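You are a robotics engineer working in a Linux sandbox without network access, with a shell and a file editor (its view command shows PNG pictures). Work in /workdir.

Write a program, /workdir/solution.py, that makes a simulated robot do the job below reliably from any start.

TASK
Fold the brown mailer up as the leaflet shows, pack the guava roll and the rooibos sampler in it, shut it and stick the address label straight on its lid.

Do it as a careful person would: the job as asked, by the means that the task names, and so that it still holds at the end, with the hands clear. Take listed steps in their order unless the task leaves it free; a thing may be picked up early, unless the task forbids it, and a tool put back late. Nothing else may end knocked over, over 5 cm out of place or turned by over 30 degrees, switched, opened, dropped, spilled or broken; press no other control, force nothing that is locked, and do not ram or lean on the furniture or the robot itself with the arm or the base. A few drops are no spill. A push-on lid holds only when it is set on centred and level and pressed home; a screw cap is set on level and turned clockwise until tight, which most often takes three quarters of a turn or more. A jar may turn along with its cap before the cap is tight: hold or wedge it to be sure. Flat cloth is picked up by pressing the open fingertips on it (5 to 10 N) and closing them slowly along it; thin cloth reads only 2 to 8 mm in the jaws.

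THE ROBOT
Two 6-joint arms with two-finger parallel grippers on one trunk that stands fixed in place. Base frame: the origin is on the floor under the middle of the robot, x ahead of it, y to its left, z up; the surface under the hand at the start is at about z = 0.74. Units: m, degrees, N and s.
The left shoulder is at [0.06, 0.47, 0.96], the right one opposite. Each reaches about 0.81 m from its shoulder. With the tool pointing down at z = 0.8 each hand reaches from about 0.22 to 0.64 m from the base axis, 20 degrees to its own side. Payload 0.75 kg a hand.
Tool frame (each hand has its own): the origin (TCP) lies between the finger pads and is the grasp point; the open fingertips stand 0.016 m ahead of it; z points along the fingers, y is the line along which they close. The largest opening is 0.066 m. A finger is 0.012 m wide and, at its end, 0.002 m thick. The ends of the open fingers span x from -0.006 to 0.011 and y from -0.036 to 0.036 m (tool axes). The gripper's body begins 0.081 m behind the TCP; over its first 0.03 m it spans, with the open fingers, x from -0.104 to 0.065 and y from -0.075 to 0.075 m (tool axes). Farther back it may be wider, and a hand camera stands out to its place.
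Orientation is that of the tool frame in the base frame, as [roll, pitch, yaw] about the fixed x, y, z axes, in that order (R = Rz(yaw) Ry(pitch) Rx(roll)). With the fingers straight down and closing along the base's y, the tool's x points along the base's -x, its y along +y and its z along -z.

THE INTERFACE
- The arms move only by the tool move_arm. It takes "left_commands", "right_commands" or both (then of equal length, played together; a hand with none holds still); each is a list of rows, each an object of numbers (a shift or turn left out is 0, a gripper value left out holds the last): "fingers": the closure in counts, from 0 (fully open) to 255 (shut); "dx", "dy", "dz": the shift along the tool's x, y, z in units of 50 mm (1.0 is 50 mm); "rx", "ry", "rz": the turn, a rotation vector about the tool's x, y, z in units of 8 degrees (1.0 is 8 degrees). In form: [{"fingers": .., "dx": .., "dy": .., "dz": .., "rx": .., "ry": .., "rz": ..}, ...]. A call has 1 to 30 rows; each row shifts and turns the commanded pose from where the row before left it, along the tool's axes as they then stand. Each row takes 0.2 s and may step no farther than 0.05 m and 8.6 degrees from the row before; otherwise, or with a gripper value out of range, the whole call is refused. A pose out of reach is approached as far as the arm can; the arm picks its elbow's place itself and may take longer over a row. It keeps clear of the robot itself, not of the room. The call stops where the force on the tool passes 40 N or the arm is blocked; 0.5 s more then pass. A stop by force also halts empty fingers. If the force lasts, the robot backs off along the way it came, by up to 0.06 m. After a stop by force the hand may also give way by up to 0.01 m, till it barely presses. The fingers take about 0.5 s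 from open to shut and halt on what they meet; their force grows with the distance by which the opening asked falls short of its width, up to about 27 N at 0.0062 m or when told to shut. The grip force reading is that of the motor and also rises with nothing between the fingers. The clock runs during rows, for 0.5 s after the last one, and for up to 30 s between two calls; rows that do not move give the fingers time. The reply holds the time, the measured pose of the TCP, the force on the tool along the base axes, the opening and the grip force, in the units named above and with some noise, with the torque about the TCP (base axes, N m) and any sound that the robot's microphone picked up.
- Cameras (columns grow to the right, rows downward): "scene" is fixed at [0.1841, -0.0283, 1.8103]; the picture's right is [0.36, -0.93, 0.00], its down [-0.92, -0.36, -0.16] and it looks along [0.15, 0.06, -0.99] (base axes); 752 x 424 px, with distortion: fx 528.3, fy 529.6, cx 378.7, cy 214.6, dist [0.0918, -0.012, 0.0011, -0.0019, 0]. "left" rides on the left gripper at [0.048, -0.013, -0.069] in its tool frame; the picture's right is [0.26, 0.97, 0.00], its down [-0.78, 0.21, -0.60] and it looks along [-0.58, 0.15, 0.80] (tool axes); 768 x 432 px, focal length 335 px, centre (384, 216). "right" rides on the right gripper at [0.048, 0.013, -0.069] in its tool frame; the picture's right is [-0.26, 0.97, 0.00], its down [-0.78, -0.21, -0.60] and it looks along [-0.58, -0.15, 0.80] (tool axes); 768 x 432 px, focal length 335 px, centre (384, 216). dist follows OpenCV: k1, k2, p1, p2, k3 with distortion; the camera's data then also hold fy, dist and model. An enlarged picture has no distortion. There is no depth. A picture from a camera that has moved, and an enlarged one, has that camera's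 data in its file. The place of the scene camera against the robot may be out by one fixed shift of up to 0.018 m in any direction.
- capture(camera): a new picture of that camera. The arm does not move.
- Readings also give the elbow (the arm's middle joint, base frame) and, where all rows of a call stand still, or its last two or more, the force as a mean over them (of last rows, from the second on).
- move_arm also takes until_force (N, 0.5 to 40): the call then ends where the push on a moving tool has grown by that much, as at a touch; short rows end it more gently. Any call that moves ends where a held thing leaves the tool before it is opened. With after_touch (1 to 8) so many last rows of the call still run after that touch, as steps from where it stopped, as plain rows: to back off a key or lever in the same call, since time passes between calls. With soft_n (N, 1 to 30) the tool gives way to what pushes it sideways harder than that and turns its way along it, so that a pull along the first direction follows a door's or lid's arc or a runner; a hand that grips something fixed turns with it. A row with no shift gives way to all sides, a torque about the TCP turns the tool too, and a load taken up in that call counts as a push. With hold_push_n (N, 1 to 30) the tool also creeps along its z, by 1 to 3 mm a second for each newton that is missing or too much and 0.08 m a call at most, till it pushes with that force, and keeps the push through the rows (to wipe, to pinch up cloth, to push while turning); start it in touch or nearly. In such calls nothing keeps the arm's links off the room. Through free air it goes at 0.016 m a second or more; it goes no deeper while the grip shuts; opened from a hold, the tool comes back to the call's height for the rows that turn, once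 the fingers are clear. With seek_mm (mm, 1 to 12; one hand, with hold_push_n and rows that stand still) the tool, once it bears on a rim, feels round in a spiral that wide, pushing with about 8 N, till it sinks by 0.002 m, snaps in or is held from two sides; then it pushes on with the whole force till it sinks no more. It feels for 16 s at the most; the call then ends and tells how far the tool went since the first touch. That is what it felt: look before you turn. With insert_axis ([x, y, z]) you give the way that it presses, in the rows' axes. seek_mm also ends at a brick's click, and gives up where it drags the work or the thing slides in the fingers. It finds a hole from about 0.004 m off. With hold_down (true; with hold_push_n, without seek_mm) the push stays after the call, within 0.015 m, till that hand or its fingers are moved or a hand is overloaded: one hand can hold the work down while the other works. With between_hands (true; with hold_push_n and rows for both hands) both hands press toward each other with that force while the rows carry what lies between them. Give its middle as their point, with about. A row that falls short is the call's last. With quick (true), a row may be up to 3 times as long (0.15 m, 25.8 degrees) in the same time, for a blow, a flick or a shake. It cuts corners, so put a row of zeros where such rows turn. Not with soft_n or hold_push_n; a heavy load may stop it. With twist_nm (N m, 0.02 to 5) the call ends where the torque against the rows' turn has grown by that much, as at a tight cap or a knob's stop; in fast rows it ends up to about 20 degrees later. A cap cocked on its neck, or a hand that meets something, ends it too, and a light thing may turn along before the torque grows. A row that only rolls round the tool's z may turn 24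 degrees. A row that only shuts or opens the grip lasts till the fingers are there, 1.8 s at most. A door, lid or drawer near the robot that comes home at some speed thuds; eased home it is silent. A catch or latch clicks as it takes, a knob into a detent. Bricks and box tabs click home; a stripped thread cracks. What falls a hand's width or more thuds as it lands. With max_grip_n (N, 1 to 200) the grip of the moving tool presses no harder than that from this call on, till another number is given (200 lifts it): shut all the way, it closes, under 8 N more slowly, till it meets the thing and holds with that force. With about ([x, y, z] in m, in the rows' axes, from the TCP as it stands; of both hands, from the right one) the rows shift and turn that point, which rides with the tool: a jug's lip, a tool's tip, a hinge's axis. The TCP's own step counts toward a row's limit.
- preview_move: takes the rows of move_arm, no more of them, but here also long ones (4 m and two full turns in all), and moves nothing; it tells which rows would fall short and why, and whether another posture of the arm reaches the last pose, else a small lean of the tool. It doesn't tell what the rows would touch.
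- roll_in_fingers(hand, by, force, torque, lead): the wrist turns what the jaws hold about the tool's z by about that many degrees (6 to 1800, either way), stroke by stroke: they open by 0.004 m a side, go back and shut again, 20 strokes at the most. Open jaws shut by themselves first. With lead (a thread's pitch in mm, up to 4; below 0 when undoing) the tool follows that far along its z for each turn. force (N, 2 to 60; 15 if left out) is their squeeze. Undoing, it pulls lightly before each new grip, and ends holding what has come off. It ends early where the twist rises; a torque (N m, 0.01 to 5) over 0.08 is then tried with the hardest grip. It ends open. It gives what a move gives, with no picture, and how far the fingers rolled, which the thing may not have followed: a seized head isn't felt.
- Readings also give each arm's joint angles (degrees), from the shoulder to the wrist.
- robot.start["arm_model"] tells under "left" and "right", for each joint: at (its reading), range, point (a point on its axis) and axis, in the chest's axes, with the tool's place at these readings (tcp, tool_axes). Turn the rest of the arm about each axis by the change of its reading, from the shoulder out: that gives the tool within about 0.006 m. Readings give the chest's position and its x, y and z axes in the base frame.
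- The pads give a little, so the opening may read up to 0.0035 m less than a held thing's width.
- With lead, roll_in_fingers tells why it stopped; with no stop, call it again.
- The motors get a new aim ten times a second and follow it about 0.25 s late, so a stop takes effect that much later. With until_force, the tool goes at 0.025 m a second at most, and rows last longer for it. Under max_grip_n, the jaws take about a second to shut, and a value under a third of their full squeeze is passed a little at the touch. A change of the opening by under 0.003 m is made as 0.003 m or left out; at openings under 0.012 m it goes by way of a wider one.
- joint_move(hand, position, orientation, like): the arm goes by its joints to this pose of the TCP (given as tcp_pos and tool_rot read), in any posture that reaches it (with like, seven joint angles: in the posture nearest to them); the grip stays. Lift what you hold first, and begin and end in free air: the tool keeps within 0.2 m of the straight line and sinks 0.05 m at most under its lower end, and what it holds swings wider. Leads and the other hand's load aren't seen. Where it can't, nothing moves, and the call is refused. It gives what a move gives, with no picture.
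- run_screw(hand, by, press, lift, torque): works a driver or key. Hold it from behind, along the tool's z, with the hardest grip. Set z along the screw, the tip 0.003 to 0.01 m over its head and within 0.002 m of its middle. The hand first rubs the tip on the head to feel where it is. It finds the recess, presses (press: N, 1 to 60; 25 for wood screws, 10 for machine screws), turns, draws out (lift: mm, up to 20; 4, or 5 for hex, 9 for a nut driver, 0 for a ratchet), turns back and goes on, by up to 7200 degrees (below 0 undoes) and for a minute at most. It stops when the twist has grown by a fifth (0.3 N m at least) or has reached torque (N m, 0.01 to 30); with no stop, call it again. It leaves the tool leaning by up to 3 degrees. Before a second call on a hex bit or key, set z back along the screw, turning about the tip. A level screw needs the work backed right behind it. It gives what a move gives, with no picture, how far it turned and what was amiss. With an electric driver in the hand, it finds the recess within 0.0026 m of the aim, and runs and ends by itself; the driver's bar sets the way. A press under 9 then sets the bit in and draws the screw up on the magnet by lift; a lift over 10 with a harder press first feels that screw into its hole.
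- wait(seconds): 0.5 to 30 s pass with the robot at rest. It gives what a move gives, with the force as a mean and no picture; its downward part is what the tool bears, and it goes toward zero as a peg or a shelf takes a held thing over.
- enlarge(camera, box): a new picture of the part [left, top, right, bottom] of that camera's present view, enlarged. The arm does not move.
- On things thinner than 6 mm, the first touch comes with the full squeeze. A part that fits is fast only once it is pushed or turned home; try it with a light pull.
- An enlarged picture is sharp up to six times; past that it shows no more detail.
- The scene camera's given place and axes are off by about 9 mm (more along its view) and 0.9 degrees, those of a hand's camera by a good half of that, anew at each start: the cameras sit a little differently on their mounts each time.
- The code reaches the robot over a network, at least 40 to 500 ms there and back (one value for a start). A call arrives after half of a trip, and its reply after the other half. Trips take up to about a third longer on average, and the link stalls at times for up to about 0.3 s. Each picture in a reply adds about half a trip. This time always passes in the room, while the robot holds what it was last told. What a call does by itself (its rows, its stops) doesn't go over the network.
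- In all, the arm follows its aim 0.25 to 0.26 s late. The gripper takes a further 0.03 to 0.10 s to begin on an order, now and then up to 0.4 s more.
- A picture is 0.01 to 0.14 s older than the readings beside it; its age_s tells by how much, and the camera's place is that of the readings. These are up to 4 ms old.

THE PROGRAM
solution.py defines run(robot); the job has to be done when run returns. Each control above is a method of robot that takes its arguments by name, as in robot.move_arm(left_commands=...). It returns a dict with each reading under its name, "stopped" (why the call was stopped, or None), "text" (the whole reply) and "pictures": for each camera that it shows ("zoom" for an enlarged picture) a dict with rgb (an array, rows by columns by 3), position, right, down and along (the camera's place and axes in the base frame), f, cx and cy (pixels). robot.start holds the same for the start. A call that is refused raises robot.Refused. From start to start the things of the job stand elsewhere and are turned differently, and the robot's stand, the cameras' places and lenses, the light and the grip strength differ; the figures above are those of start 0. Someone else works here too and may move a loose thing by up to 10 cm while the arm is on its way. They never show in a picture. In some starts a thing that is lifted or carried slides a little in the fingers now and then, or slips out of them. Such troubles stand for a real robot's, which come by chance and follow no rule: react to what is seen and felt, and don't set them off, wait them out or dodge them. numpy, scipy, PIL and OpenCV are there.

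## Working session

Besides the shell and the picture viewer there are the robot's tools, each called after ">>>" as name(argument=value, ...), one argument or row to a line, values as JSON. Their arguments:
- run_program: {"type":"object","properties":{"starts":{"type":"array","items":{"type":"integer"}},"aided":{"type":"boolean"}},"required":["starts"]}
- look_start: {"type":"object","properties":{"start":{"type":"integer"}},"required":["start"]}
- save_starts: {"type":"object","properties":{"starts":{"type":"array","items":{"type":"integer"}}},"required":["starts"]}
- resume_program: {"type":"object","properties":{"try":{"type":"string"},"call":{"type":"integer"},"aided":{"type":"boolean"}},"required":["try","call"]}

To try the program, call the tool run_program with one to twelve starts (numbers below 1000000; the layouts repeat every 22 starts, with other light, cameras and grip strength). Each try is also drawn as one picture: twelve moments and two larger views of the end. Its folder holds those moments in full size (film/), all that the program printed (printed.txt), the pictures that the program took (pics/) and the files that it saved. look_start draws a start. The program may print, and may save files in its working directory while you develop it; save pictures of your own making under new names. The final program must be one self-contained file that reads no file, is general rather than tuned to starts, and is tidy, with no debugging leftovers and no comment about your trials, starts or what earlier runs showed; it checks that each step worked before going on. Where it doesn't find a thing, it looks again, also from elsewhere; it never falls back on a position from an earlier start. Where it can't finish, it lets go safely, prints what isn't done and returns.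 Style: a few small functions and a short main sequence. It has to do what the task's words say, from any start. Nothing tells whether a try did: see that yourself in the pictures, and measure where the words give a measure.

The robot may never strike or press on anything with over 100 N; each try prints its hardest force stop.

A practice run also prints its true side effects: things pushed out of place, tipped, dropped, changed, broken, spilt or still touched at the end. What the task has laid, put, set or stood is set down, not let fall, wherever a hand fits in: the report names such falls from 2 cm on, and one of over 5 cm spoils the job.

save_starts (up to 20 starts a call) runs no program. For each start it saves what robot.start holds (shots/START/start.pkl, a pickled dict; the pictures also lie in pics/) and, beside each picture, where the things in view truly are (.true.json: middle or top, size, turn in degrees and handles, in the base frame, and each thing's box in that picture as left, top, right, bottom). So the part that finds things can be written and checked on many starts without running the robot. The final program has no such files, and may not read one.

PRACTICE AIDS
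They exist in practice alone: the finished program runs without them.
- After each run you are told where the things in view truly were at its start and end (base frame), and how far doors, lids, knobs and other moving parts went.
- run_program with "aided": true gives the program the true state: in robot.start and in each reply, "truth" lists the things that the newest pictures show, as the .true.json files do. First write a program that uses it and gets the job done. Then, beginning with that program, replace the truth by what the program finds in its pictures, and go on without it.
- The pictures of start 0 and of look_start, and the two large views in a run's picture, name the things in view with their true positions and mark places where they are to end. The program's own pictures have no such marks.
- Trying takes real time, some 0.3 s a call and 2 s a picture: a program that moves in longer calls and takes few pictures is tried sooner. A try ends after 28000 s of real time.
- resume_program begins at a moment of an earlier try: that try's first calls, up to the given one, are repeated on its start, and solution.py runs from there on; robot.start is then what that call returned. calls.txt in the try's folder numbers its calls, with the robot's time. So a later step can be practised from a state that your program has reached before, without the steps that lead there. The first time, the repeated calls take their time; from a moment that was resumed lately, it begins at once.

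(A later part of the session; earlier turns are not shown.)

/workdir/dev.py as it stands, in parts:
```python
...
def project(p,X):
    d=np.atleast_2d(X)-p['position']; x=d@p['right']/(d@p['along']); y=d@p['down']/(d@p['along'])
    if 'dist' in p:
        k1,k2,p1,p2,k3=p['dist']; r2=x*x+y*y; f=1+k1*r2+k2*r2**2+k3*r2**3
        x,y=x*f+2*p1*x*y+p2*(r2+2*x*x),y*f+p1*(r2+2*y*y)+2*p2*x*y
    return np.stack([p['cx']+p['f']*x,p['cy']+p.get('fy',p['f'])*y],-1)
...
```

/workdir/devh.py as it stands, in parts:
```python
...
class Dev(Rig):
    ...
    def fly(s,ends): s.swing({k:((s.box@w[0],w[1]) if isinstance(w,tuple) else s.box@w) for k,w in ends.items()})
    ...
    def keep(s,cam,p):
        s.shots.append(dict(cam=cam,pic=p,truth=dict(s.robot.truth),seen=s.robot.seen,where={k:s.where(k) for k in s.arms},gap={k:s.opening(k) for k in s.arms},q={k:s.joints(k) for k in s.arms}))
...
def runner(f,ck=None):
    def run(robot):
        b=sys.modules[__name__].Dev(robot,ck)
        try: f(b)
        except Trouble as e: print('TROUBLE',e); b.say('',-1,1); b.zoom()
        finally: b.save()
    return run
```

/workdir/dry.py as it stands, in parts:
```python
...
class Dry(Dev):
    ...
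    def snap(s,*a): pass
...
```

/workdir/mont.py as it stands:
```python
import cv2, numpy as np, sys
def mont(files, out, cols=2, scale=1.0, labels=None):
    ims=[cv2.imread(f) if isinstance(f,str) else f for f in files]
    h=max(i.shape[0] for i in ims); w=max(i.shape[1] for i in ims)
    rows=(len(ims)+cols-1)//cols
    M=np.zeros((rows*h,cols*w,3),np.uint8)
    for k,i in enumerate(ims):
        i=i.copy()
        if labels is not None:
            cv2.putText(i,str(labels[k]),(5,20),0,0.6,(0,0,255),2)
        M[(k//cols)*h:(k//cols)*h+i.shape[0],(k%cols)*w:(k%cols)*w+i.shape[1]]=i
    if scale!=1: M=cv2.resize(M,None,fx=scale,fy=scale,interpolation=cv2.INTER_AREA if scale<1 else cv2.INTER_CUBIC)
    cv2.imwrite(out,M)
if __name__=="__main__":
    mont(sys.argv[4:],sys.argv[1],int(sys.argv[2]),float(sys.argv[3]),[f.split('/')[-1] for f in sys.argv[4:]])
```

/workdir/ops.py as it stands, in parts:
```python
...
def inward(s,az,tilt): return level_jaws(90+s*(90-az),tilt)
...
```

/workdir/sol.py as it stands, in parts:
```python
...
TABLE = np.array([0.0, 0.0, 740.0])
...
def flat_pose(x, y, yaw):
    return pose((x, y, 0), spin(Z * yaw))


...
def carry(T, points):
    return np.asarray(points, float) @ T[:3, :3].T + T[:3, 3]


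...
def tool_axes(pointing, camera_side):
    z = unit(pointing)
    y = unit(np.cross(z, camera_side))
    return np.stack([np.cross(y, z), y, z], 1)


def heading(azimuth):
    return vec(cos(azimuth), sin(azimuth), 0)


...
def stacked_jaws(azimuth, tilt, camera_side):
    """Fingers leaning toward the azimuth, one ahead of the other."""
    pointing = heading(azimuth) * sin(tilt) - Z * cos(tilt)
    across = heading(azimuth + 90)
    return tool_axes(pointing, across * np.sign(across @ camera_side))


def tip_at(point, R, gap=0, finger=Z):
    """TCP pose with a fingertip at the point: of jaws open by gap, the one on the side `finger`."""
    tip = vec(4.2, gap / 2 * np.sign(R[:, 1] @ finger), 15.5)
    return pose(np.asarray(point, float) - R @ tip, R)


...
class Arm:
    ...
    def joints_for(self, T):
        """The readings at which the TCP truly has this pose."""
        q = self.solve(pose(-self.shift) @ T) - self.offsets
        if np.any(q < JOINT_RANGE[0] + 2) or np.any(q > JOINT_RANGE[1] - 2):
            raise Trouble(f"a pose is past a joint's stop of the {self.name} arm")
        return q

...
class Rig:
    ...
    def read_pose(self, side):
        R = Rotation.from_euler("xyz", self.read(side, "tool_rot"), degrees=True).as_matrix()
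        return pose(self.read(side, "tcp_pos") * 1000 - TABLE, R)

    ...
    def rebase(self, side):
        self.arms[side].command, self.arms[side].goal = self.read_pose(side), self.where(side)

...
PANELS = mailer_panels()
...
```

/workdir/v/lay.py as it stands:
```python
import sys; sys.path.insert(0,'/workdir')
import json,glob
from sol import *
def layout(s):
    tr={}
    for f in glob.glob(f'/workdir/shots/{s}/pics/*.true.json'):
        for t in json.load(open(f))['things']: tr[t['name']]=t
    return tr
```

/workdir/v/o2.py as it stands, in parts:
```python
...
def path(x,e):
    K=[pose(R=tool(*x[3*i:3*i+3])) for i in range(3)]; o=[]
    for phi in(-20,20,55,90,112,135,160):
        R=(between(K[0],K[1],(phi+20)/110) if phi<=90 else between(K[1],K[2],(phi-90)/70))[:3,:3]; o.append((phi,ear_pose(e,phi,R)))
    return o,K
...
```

View /workdir/v/last.png

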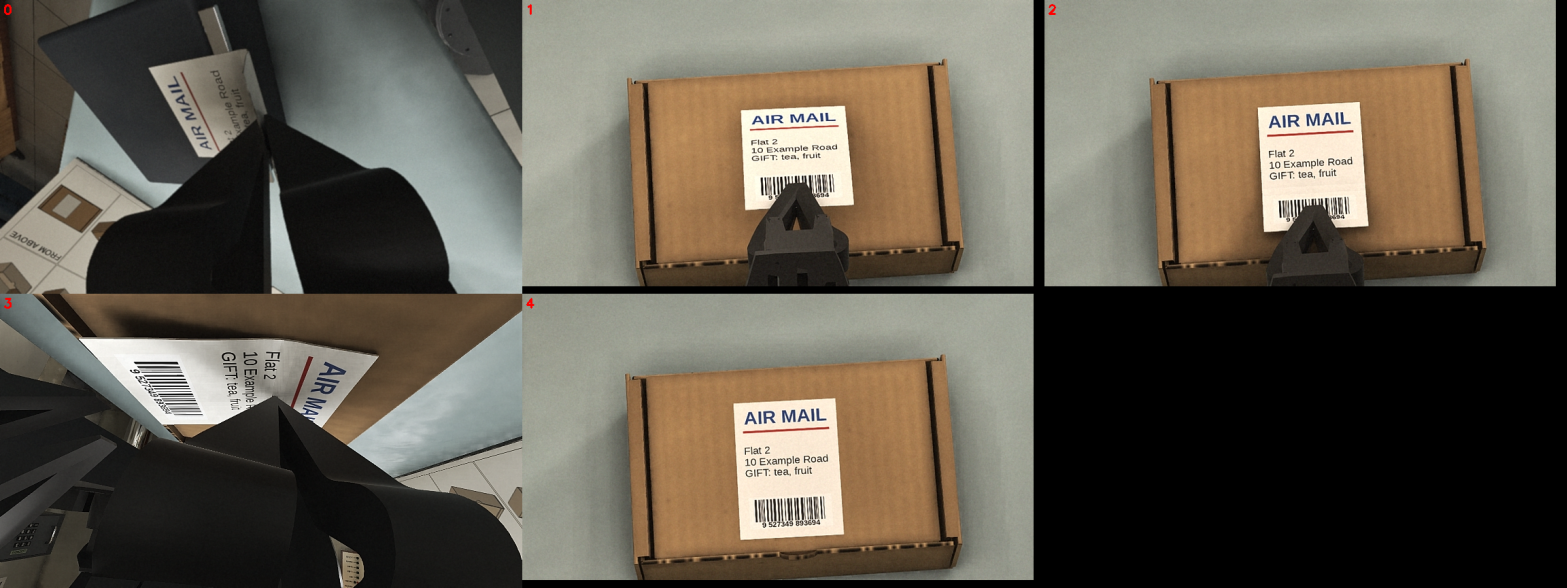

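```bash
cd /workdir && cp solution.py v/s_label.py
cat model.py calib3.py; cat > v/l2.py <<'E'
from lay import *
from mont import mont
ims=[]
for s in range(22):
    tr=layout(s); im=np.full((250,390,3),255,np.uint8); k=.3
    px=lambda P:np.round(np.c_[195-P[:,1]*k,250-P[:,0]*k]*16).astype(np.int32)
    cv2.line(im,(0,250-57),(390,250-57),(0,0,0)); cv2.line(im,(195,0),(195,250),(200,200,200))
    for n,t in tr.items():
        if n.startswith('brown') or 'size' not in t or 'yaw' not in t: continue
        c=np.array(t['centre'])*1000; h=np.array(t['size'])*500
        P=carry(flat_pose(*c[:2],t['yaw']),[(a*h[0],b*h[1],0) for a,b in((1,1),(1,-1),(-1,-1),(-1,1))])
        cv2.polylines(im,[px(P)],True,(0,160,0) if 'guava' in n else (0,0,255) if 'rooib' in n else (255,0,0) if 'label' in n else (120,120,120),1,16,4)
    m=tr['brown mailer']; B=flat_pose(*np.array(m['centre'][:2])*1000,m['yaw'])
    for p in PANELS.values(): cv2.fillPoly(im,[px(carry(B,np.c_[p[3],np.zeros(len(p[3]))]))],(90,150,200),16,4)
    ims.append(im)
mont(ims,'/workdir/v/last.png',4,1,list(range(22)))
E
cd v; python l2.py
```

```text
import numpy as np, cv2
from scipy.spatial.transform import Rotation as Rot
from scipy.ndimage import map_coordinates
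from dev import project, rot
def mirror(h): return h+[(-a,b) for a,b in h[::-1]]
HALF=[(0,-105.5),(6,-107),(10,-111),(11,-115.8),(91,-115.8),(91,-113.5),(120,-112),(143,-98),(143,-64),(139,-60.3),(100,-60.3),(100,-58.2),(153.7,-58.2),(153.7,-54.2),(217.3,-51.3),(217.3,-40),(220.3,-38.5),(220.3,-21),(217.3,-19.5),
 (217.3,19.5),(220.3,21),(220.3,38.5),(217.3,40),(217.3,51.3),(153.7,54.2),(153.7,58.2),(100,58.2),(100,60.3),(139,60.3),(143,64),(143,98),(120,112),(91,113.5),(91,116),(84,117),(94,120),(103,126),(113,135.5),(122.5,148.5),(132.3,165),(132.3,201.5),(83.3,218.8),(83.3,225.5),(77.5,225.5),(77.5,256.5),(75.8,264.8),(71.1,271.9),(64,276.6),(55.5,278.3),(0,278.3)]
OUT=np.array(mirror(HALF))/1000
SLOTS=[np.array([(su*84.4,sv*18),(su*84.4,sv*41.8),(su*89.2,sv*41.8),(su*89.2,sv*18)][::su*sv])/1000 for su in(1,-1) for sv in(1,-1)]
def samples(poly,step):
    P=[];N=[]
    for a,b in zip(poly,np.roll(poly,-1,0)):
        L=np.linalg.norm(b-a)
        if L<0.004: continue
        n=max(1,int(L/step)); t=(b-a)/L
        for k in range(n): P.append(a+(b-a)*(k+.5)/n); N.append([t[1],-t[0]])
    return np.array(P),np.array(N)
def brownness(rgb):
    f=cv2.GaussianBlur(rgb.astype(np.float32),(0,0),0.7)
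    return (f[...,0]-f[...,2])/(f.sum(-1)+30), f.sum(-1)/3
def moved(p,x,pivot):
    R=Rot.from_rotvec(x[3:]).as_matrix(); q=dict(p)
    q['position']=pivot+R@(p['position']-pivot)+x[:3]
    for k in('right','down','along'): q[k]=R@p[k]
    return q
def fit_cam(p,c,yaw,ranges=(30,20,12,8,5,3,3),draw=None):
    """camera pose from flat blank at c (top surface centre)"""
    B,V=brownness(p['rgb'])
    P,N=samples(OUT,0.005); k=~((abs(P[:,1])>0.057)&(abs(P[:,1])<0.0612)&(abs(P[:,0])<0.14)); P,N=P[k],N[k]
    n0=len(P)
    for s in SLOTS:
        a,b=samples(s,0.004); P=np.vstack([P,a]); N=np.vstack([N,b])
    M=rot([0,0,1],yaw); X0=c+P@M[:,:2].T; N3=N@M[:,:2].T
    p=dict(p)
    for rg in ranges:
        X=X0.copy(); X[:,2]-=0.003*(np.sum((p['position']-X)*N3,1)>0)
        q=project(p,X); n=project(p,X+N3*0.001)-q; t=project(p,X+np.cross([0,0,1],N3)*0.001)-q
        t/=np.linalg.norm(t,axis=1)[:,None]; n-=t*np.sum(n*t,1)[:,None]; n/=np.linalg.norm(n,axis=1)[:,None]
        s=np.arange(-rg,rg+.1,0.5); S=q[:,None]+s[None,:,None]*n[:,None]
        b=map_coordinates(B,[S[...,1]-.5,S[...,0]-.5],order=1,cval=np.nan); v=map_coordinates(V,[S[...,1]-.5,S[...,0]-.5],order=1,cval=0)
        g=b[:,:-4]-b[:,4:]; g=np.where((np.minimum(v[:,:-4],v[:,4:])>60)&(b[:,4:]<0.04)&(b[:,:-4]>0.04),g,0); g=np.nan_to_num(g)
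        j=g.argmax(1); ok=(g.max(1)>0.05)&((X-p['position'])@p['along']>0.03)
        if rg>6: ok[n0:]=False
        w=np.where(abs(np.arange(g.shape[1])-j[:,None])<=3,np.maximum(g,0)**2,0); off=(w*s[2:-2]).sum(1)/(w.sum(1)+1e-12)
        tgt=q+off[:,None]*n
        for it in range(3):
            q=project(p,X); r=np.sum((tgt-q)*n,1)[ok]
            J=np.stack([np.sum((project(moved(p,e*1e-5,p['position']),X)-q)*n,1)[ok]/1e-5 for e in np.eye(6)],1)
            W=1/(1+(r/(rg/4))**2)
            x=np.linalg.solve(J.T@(J*W[:,None])+np.diag([1e4]*3+[1e3]*3),J.T@(W*r))
            p=moved(p,x,p['position'])
    if draw is not None:
        im=p['rgb'][...,::-1].copy()
        for a,o in zip(project(p,X),ok): cv2.circle(im,(int(a[0]),int(a[1])),1,(0,255,0) if o else (0,0,255),-1)
        draw.append(im)
    return p,ok.sum(),np.median(abs(r))
def cam_R(p): return np.stack([p['right'],p['down'],p['along']],1)
# kinematics
SH={'left':np.array([0.06,0.47,0.96]),'right':np.array([0.06,-0.47,0.96])}
L1=np.hypot(0.3,0.05955); L2=0.3; L3=0.1997
def ik(h,p,R):
    w=p-R[:,2]*L3-SH[h]; az=np.arctan2(w[1],w[0]); r=np.hypot(w[0],w[1]); d=np.linalg.norm(w)
    if d>L1+L2: return None
    el=np.arctan2(w[2],r); a1=el+np.arccos((L1*L1+d*d-L2*L2)/(2*L1*d)); a2=el-np.arccos((L2*L2+d*d-L1*L1)/(2*L2*d))
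    e=np.array([np.cos(az),np.sin(az),0]); f=e*np.cos(a2)+[0,0,np.sin(a2)]; side=np.array([-e[1],e[0],0]); up=np.cross(f,side)
    z=R[:,2]; q5=np.arccos(np.clip(z@f,-1,1)); q4=np.arctan2(z@side,-z@up)
    ax=np.cross(f,z); ax/=np.linalg.norm(ax); q6=np.arctan2(np.cross(ax,R[:,1])@z,ax@R[:,1])
    return np.degrees([az,np.pi/2-a1-np.arctan2(0.05955,0.3),np.pi/2-np.arctan2(0.05955,0.3)*0-(np.pi/2-(a1-a2))+np.arctan2(0.05955,0.3),q4,q5,q6]),d
from calib2 import *
def fitarm(F,h,tips=None):
    D=[f for f in F if f['h']==h and f['n']>70 and f['e']<0.45]
    cp=np.mean([f['tR'].T@(f['cp']-f['tp']) for f in D],0); cR=Rot.from_matrix([f['tR'].T@f['cR'] for f in D]).mean().as_matrix()
    def parts(x): return cp+x[:3]*1e-3, Rot.from_rotvec(x[3:6],degrees=True).as_matrix()@cR, x[6:12], x[12:15]*1e-3
    def res(x):
        p,R,d,bt=parts(x); r=[]
        for f in D:
            _,_,t,T=fk(h,f['q'][[0,1,3,4,5,6]]+d)
            r+=[(t+bt+T@p-f['fp'])*1000,Rot.from_matrix(T@R@f['fR'].T).as_rotvec(degrees=True)*4]
        if tips is not None:
            cam=dict(position=p,right=R[:,0],down=R[:,1],along=R[:,2],f=335.3,cx=384,cy=216)
            r.append((project(cam,TIPS)-tips).ravel()*3)
        return np.hstack(r+[x[:3]/5,x[3:6]/0.5,x[6:12]/2,x[12:]/2])
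    s=least_squares(res,np.zeros(15)); return parts(s.x),s
TIPS=np.array([[0.006,-0.033,0.016],[-0.006,-0.033,0.016],[0.006,0.033,0.016],[-0.006,0.033,0.016]])
if __name__=='__main__':
    F=pickle.load(open('runs/005_start21/fits.pkl','rb'))
    T={'right':np.array([(285,194),(297.5,217.5),(501,142),(502.5,171.5)]),'left':np.array([(283.5,122),(281.5,155.5),(514,177),(498.3,203.5)])}
    out={}
    for h in T:
        (p,R,d,bt),s=fitarm(F,h); print(h,s.x,np.sqrt(np.mean(s.fun**2)))
        for (a,b),y in zip(T[h],[-.033,-.033,.033,.033]):
            ray=R@[(a-384)/335.3,(b-216)/335.3,1]; print((p+ray*(y-p[1])/ray[1])*1000)
        out[h]=(p,R,d,bt)
    pickle.dump(out,open('cal21.pkl','wb'))
```

View /workdir/v/last.png

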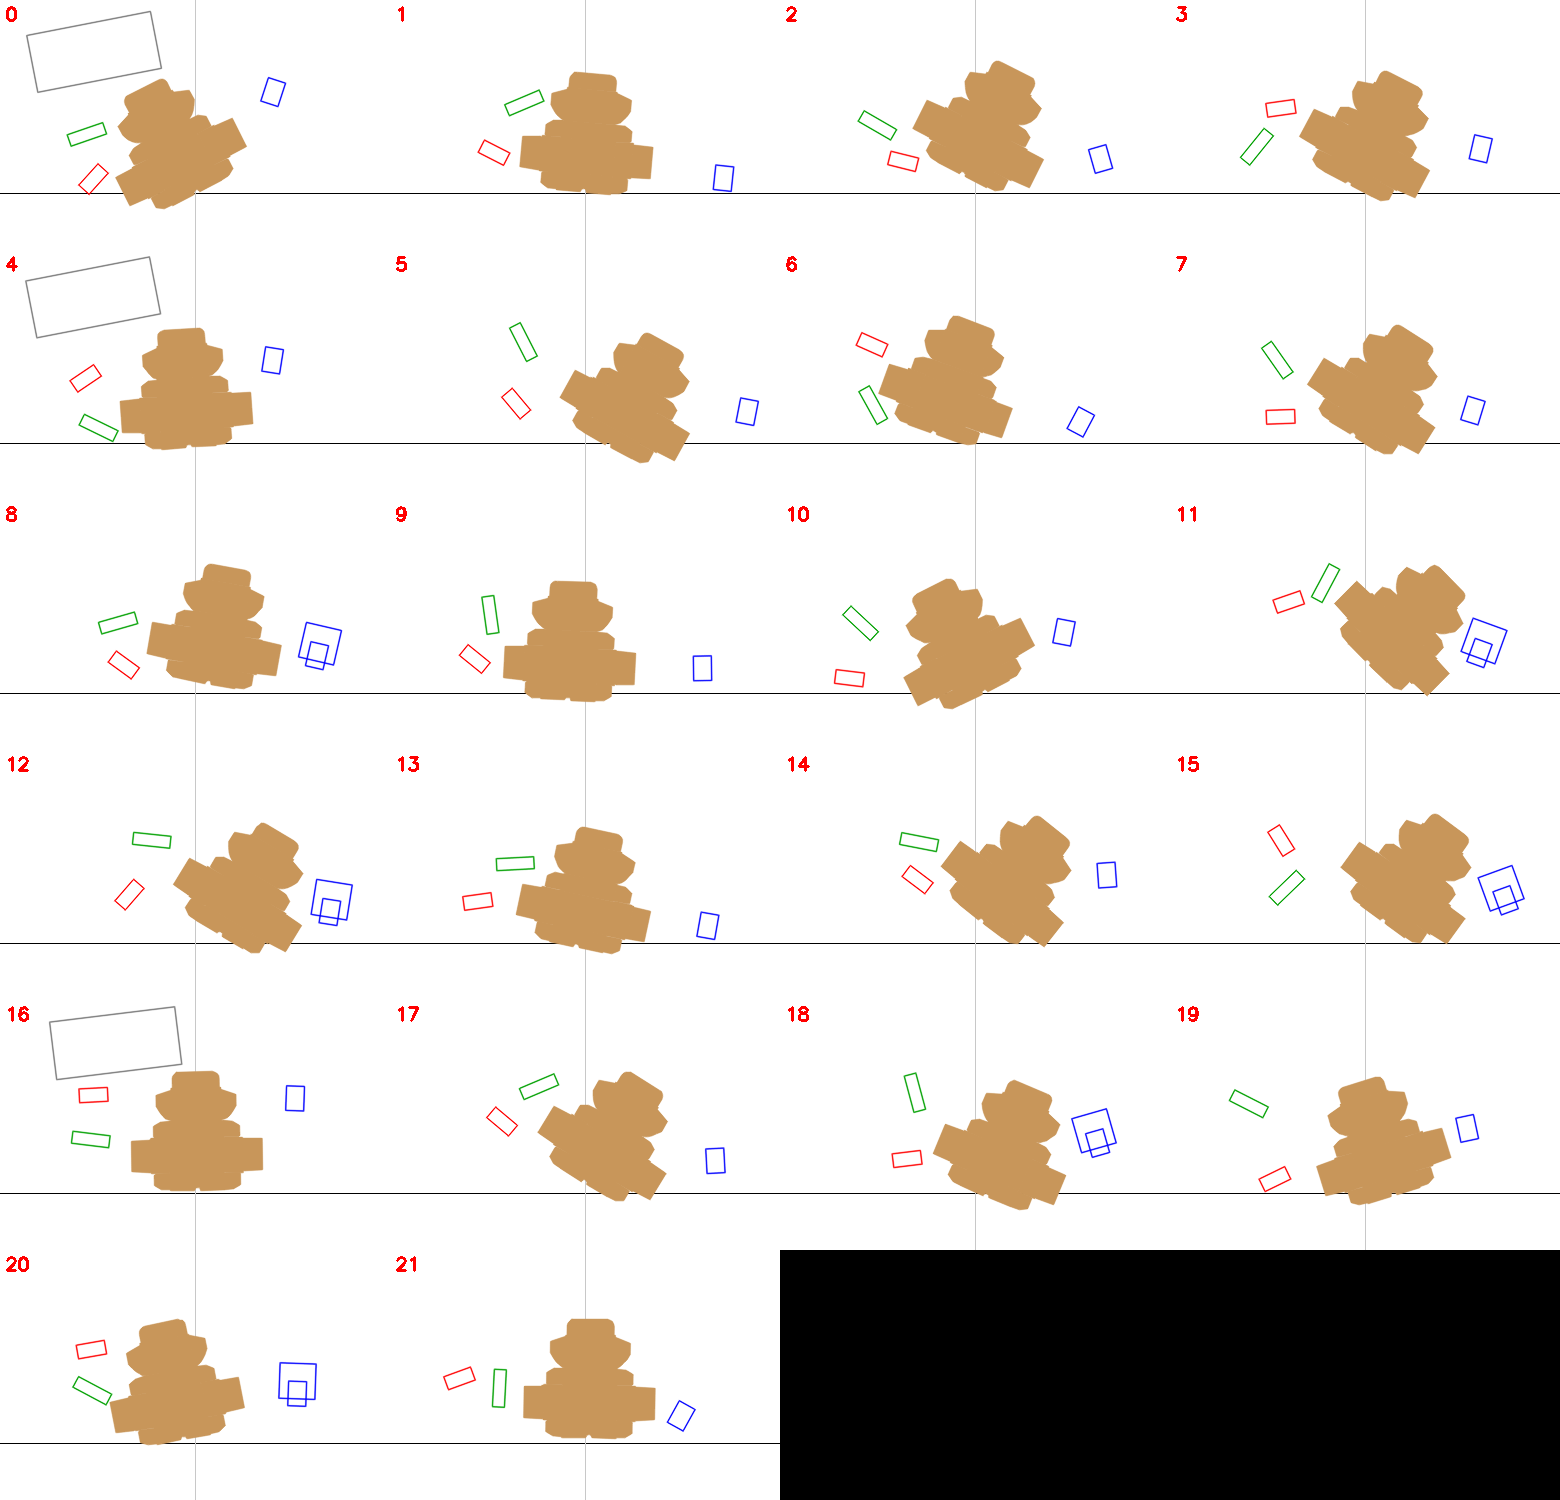

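```bash
cd /workdir && cat > v/c1.py <<'E'
from lay import *
import pickle
from dev import project
np.set_printoptions(suppress=True,linewidth=220,precision=2)
def col(p,T,pts):
    q=project(p,(carry(T,pts)+TABLE)/1000).astype(int); h,w=p['rgb'].shape[:2]; q=q[(q[:,0]>=0)&(q[:,0]<w)&(q[:,1]>=0)&(q[:,1]<h)]
    if len(q)<len(pts)*.3: return '-'
    c=p['rgb'][q[:,1],q[:,0]].astype(int); c=c[c.max(1)>np.percentile(c.max(1),30)]
    return ','.join(str(int(x)) for x in np.median(c,0))
g=lambda a,b,z:np.array([(x,y,z) for x in np.linspace(-a,a,15) for y in np.linspace(-b,b,15)])
for s in range(22):
    tr=layout(s); r=pickle.load(open(f'/workdir/shots/{s}/start.pkl','rb')); P=lambda n:flat_pose(*np.array(tr[n]['centre'][:2])*1000,tr[n]['yaw'])
    o=[]
    for c in('scene','right'):
        p=r['pictures'][c]; o+=['|',col(p,P('brown mailer'),g(130,90,3)),col(p,P('brown mailer'),np.vstack([g(15,30,0)+[k*175,110,0] for k in(1,-1)]))]
    for c in('scene','left'):
        p=r['pictures'][c]; o+=['|',col(p,P('guava roll'),g(40,10,17)),col(p,P('rooibos sampler'),g(30,10,17))]
    p=r['pictures']['scene']; print(s,np.array(p['position']),round(p['f']),tr['brown mailer']['centre'][2],*o)
print(r['pictures']['scene'].keys(),{tuple(layout(s)[k]['size']) for s in range(22) for k in('guava roll','rooibos sampler')})
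z=pickle.load(open('/workdir/runs/055_start21/shots.pkl','rb'))[1]['pic']; print({k:v for k,v in z.items() if k!='rgb'},z['rgb'].shape,{k:v for k,v in p.items() if k!='rgb'})
E
cd v; python c1.py
```

```text
0 [ 0.18 -0.03  1.81] 528 0.741 | 199,173,125 209,216,205 | - 202,212,201 | 178,188,181 169,177,171 | 140,173,112 -
1 [ 0.15 -0.17  1.82] 345 0.741 | 212,185,143 81,82,83 | 205,178,134 201,217,217 | 146,182,125 235,146,127 | 122,149,106 182,111,100
2 [ 0.17 -0.11  1.8 ] 562 0.741 | 197,167,120 177,187,179 | 217,185,134 219,229,224 | 95,134,69 222,143,122 | 114,131,96 -
3 [-0.09 -0.15  2.1 ] 562 0.741 | 145,119,86 132,143,141 | 160,135,104 140,156,162 | 98,118,78 128,68,54 | 87,115,76 128,87,69
4 [0.15 0.04 1.8 ] 437 0.741 | 148,126,93 173,190,191 | 147,128,97 165,188,192 | 128,154,135 195,125,109 | - 180,146,123
5 [-0.11  0.14  2.1 ] 535 0.741 | 161,130,90 160,167,160 | - 152,159,144 | 118,135,89 165,93,74 | 131,137,100 164,124,102
6 [0.07 0.06 1.8 ] 391 0.741 | 161,129,91 153,157,150 | 170,134,94 169,174,167 | 132,141,132 146,82,65 | 151,167,116 167,133,119
7 [-0.04  0.22  2.09] 482 0.741 | 158,132,96 140,153,151 | 174,144,106 174,188,188 | 92,116,75 147,101,88 | 104,113,90 178,147,124
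8 [ 0.09 -0.12  1.77] 442 0.741 | 191,155,108 185,190,181 | - 174,195,189 | 98,91,84 203,121,99 | 202,208,196 192,197,185
9 [0.1  0.12 1.83] 308 0.741 | 123,96,68 117,123,119 | - 143,156,155 | 75,84,63 113,66,58 | 131,132,97 -
10 [ 0.16 -0.05  1.82] 536 0.741 | 178,148,108 180,193,191 | - 140,152,150 | 61,60,58 206,138,116 | 72,108,56 -
11 [0.2  0.   1.79] 482 0.741 | 182,159,126 154,173,180 | - 61,61,63 | 130,159,113 74,74,76 | 116,130,127 200,153,135
12 [ 0.15 -0.24  1.78] 361 0.741 | 168,128,89 162,162,153 | - 151,165,165 | 122,134,86 168,103,83 | 125,131,103 181,133,110
13 [0.02 0.02 1.81] 419 0.741 | 187,150,107 183,193,186 | 157,129,95 158,170,171 | 130,151,99 210,126,102 | 92,115,80 120,73,59
14 [ 0.15 -0.06  1.79] 463 0.741 | 200,168,124 182,199,198 | 218,187,140 179,200,200 | 46,47,45 208,125,104 | 92,108,69 173,115,96
15 [0.1  0.36 2.09] 522 0.741 | 165,140,104 112,123,118 | - 150,164,165 | 126,141,136 163,99,82 | 144,166,122 172,118,101
16 [0.16 0.08 1.8 ] 404 0.741 | 125,96,64 127,130,119 | 181,140,95 187,191,177 | 116,119,108 26,23,20 | 110,118,77 148,105,83
17 [ 0.01 -0.83  1.4 ] 519 0.741 | 190,170,125 182,196,188 | 208,176,127 178,183,175 | 133,152,141 176,191,187 | 170,180,171 208,169,161
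18 [ 0.08 -0.03  1.8 ] 421 0.741 | 178,152,119 176,192,201 | - 160,179,190 | 81,81,84 212,149,134 | 75,103,68 143,97,85
19 [-0.06  0.06  2.16] 562 0.741 | 177,148,109 172,184,184 | 179,148,111 154,164,165 | 104,130,78 214,141,124 | 23,21,18 -
20 [ 0.22 -0.15  1.78] 427 0.741 | 161,129,94 160,170,169 | 173,139,104 162,172,174 | 97,113,89 151,84,71 | - 170,113,98
21 [-0.05  0.05  2.17] 562 0.741 | 187,147,100 169,170,156 | 170,140,101 160,172,169 | 133,155,95 195,101,82 | 96,114,101 144,153,150
dict_keys(['position', 'right', 'down', 'along', 'f', 'cx', 'cy', 'fy', 'dist', 'model', 'age_s', 'rgb']) {(0.125, 0.04, 0.017), (0.095, 0.046, 0.018)}
{'position': array([-0.05,  0.05,  2.17]), 'right': array([-0.08, -1.  ,  0.  ]), 'down': array([-0.95,  0.07, -0.31]), 'along': array([ 0.31, -0.02, -0.95]), 'f': 3538.6, 'cx': 386.3, 'cy': 141.9, 'age_s': 0.099} (421, 752, 3) {'position': array([-0.05,  0.05,  2.17]), 'right': array([-0.08, -1.  ,  0.  ]), 'down': array([-0.95,  0.07, -0.31]), 'along': array([ 0.31, -0.02, -0.95]), 'f': 562.0, 'cx': 378.7, 'cy': 214.6, 'fy': 563.4, 'dist': array([ 0.09, -0.01,  0.  , -0.  ,  0.  ]), 'model': 'radial', 'age_s': 0.081}
```

>>> save_starts(
  starts=[39,61,43,65,31,37],
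)

```text
shots/39: start.pkl, pics/000_scene.true.json, pics/000_right.true.json, pics/000_left.true.json
shots/61: start.pkl, pics/000_scene.true.json, pics/000_right.true.json, pics/000_left.true.json
shots/43: start.pkl, pics/000_scene.true.json, pics/000_right.true.json, pics/000_left.true.json
shots/65: start.pkl, pics/000_scene.true.json, pics/000_right.true.json, pics/000_left.true.json
shots/31: start.pkl, pics/000_scene.true.json, pics/000_right.true.json, pics/000_left.true.json
shots/37: start.pkl, pics/000_scene.true.json, pics/000_right.true.json, pics/000_left.true.json
```

```bash
cd /workdir && python - <<'E'
import pickle,numpy as np,sys
sys.path.insert(0,'v'); from lay import layout
from mont import mont
ims=[]
for s in (0,22,44,1,23,21,43,65,9,31,15,37,17,39,61):
    r=pickle.load(open(f'shots/{s}/start.pkl','rb')); p=r['pictures']['scene']; t=layout(s); print(s,np.round(p['position'],2),p['f'],r['pictures']['left']['f'],t['brown mailer']['centre'],t['brown mailer']['yaw'],t.get('address label',{}).get('centre'))
    if s in(17,39,61,31): ims.append(np.ascontiguousarray(p['rgb'][...,::-1]))
mont(ims,'v/last.png',2,1,[31,17,39,61])
E
```

```text
0 [ 0.18 -0.03  1.81] 528.3 335.3 [0.295, 0.048, 0.741] -63.0 [0.528, -0.259, 0.815]
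22 [-0.06  0.08  2.11] 554.1 335.3 [0.295, 0.048, 0.741] -63.0 [0.528, -0.259, 0.815]
44 [ 0.32 -1.01  1.61] 562.0 335.3 [0.295, 0.048, 0.741] -63.0 [0.528, -0.259, 0.815]
1 [ 0.15 -0.17  1.82] 344.7 335.3 [0.311, -0.003, 0.741] -95.0 [0.241, -0.46, 0.815]
23 [ 0.   -0.12  1.79] 411.9 335.3 [0.311, -0.003, 0.741] -95.0 [0.241, -0.46, 0.815]
21 [-0.05  0.05  2.17] 562.0 335.3 [0.325, -0.013, 0.741] -91.0 [0.282, -0.319, 0.815]
43 [-0.02 -0.03  1.8 ] 497.5 335.3 [0.325, -0.013, 0.741] -91.0 [0.282, -0.319, 0.815]
65 [-0.18 -0.02  2.12] 562.0 335.3 [0.325, -0.013, 0.741] -91.0 [0.282, -0.319, 0.815]
9 [0.1  0.12 1.83] 308.5 335.3 [0.284, 0.053, 0.741] -93.0 [0.274, -0.39, 0.815]
31 [0.06 0.25 1.79] 328.1 335.3 [0.284, 0.053, 0.741] -93.0 [0.274, -0.39, 0.815]
15 [0.1  0.36 2.09] 522.2 335.3 [0.358, -0.125, 0.741] -126.0 [0.334, -0.467, 0.815]
37 [0.23 0.11 1.82] 311.1 335.3 [0.358, -0.125, 0.741] -126.0 [0.334, -0.467, 0.815]
17 [ 0.01 -0.83  1.4 ] 519.3 335.3 [0.325, -0.055, 0.741] -121.0 [0.299, -0.433, 0.815]
39 [-0.03  0.07  2.15] 562.0 335.3 [0.325, -0.055, 0.741] -121.0 [0.299, -0.433, 0.815]
61 [0.17 0.02 1.84] 354.5 335.3 [0.325, -0.055, 0.741] -121.0 [0.299, -0.433, 0.815]
```

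View /workdir/v/last.png

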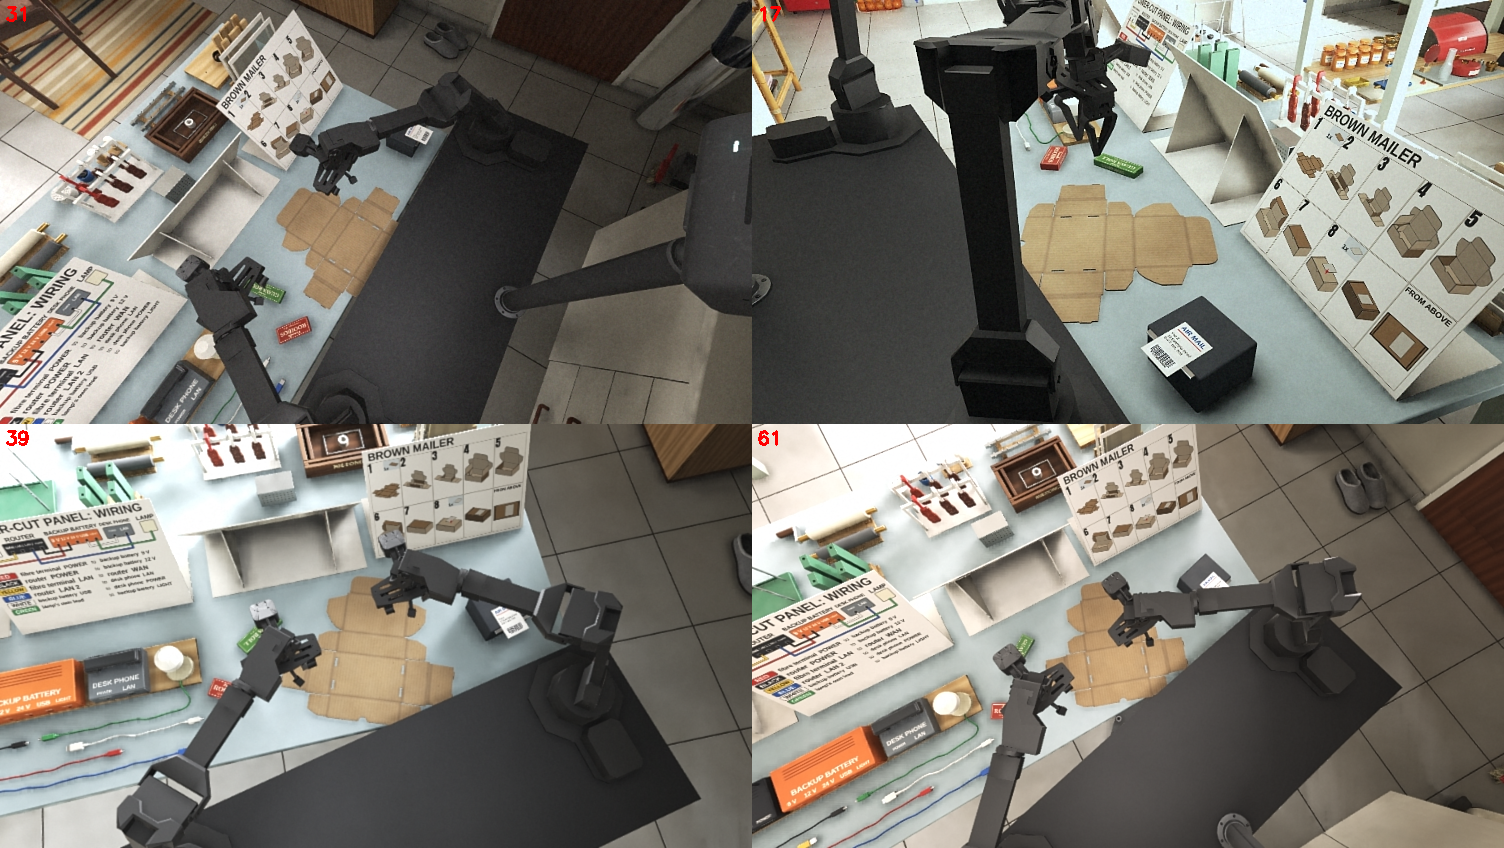

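```bash
cd /workdir
cat > solution.py <<'E'
import sys; sys.path.insert(0,'/workdir')
from ops import *
def survey(s):
    o=X*s
    return [tip_at((s*150,40,190),inward(s,0,0)),
            tip_at((s*30,-40,120),stacked_jaws(90+90*s,15,-Y)),
            tip_at((s*10,110,110),tool_axes(-o*sin(40)-Z*cos(40),o-Y)),
            tip_at((s*90,130,130),tool_axes(-Z,o*.4+Y)),
            tip_at((s*30,60,110),stacked_jaws(90+65*s,45,Y)),
            tip_at((s*110,80,140),tool_axes(-o*sin(75)-Z*cos(75),Z)),
            tip_at((s*40,-20,110),tool_axes(heading(90+50*s)*sin(45)-Z*cos(45),Z)),
            tip_at((s*170,-10,100),inward(s,20,10))]
def main(b):
    b.keep('scene',b.robot.start['pictures']['scene'])
    for a in b.arms.values(): a.offsets=np.zeros(6); a.shift=np.zeros(3); b.rebase(a.side)
    y=b.box[1,3]; b.box=flat_pose(330,0,-90)
    park={s:tip_at((s*480,-30,240),inward(s,70,0)) for s in(-1,1)}
    b.fly(park)
    if type(b).__name__!='Dry':
        p=b.robot.start['pictures']['scene']
        for x0,x1,y1 in((170,680,580),(170,680,330)):
            q=dproject(p,np.array([(x,y,z) for x in(x0,x1) for y in(-y1,y1) for z in(740,815)])/1000); lo=np.maximum(q.min(0),0); hi=np.minimum(q.max(0),[752,424])
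            b.keep('scene',b.robot.enlarge(camera='scene',box=[int(v) for v in(*lo,*hi)])['pictures']['zoom'])
    b.box=flat_pose(330,y/3,-90)
    for s in(-1,1):
        for T in survey(s):
            b.fly({s:T}); b.snap(s)
            if b.shots: b.shots[-1]['read']=b.read_pose(s)
            if type(b).__name__=='Dry': print(b.arms[s].joints_for(b.box@T))
        b.fly({s:park[s]})
run=runner(main)
E
python dry.py | cut -c1-150
```

```text
[ 46.7  20.6  83.9  -0.   75.6 -43.3]
[58.9 26.2 90.6  9.9 50.7 53.5]
[ 40.5  39.7  77.4  44.8  43.9 -24.9]
[  44.3   45.6   52.5   -0.    81.9 -113.9]
[  49.6   25.6  106.9   72.1   11.4 -172.7]
[ 23.9  33.  112.6 101.3  64.2  35. ]
[27] L.d405/plate 16 
[  64.5   18.6  120.3 -106.    10.6  -63.3]
[ 47.7  14.3 113.4   5.5  43.2 -26. ]
[ 45.9  19.4  85.7   0.   74.9 -44.1]
[58.4 24.9 92.7 10.2 50.  52.6]
[ 39.8  38.7  79.3  45.6  43.7 -26.5]
[  43.6   44.    55.5    0.    80.5 -114.6]
TROUBLE a pose is past a joint's stop of the right arm
```

```bash
cd /workdir && sed -i 's/stacked_jaws(90+65\*s,45,Y)/stacked_jaws(90+88*s,35,Y)/; s/tip_at((s\*40,-20,110),tool_axes(heading(90+50\*s)\*sin(45)-Z\*cos(45),Z))/tip_at((s*50,10,140),tool_axes(heading(90+30*s)*sin(35)-Z*cos(35),Z))/; s/(s\*480,-30,240)/(s*500,-60,270)/' solution.py; python dry.py | cut -c1-150 | tail -9
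```

```text
[ 45.9  19.4  85.7   0.   74.9 -44.1]
[58.4 24.9 92.7 10.2 50.  52.6]
[ 39.8  38.7  79.3  45.6  43.7 -26.5]
[  43.6   44.    55.5    0.    80.5 -114.6]
[  44.2   29.3   94.4   41.3   37.  -163.2]
[27] R.d405/feeder 14 
[ 22.7  32.6 113.4 100.5  65.   34.6]
[  64.2   17.5  108.   -39.5   30.5 -115.5]
[ 46.8  13.3 114.8   5.8  42.7 -27.2]
```

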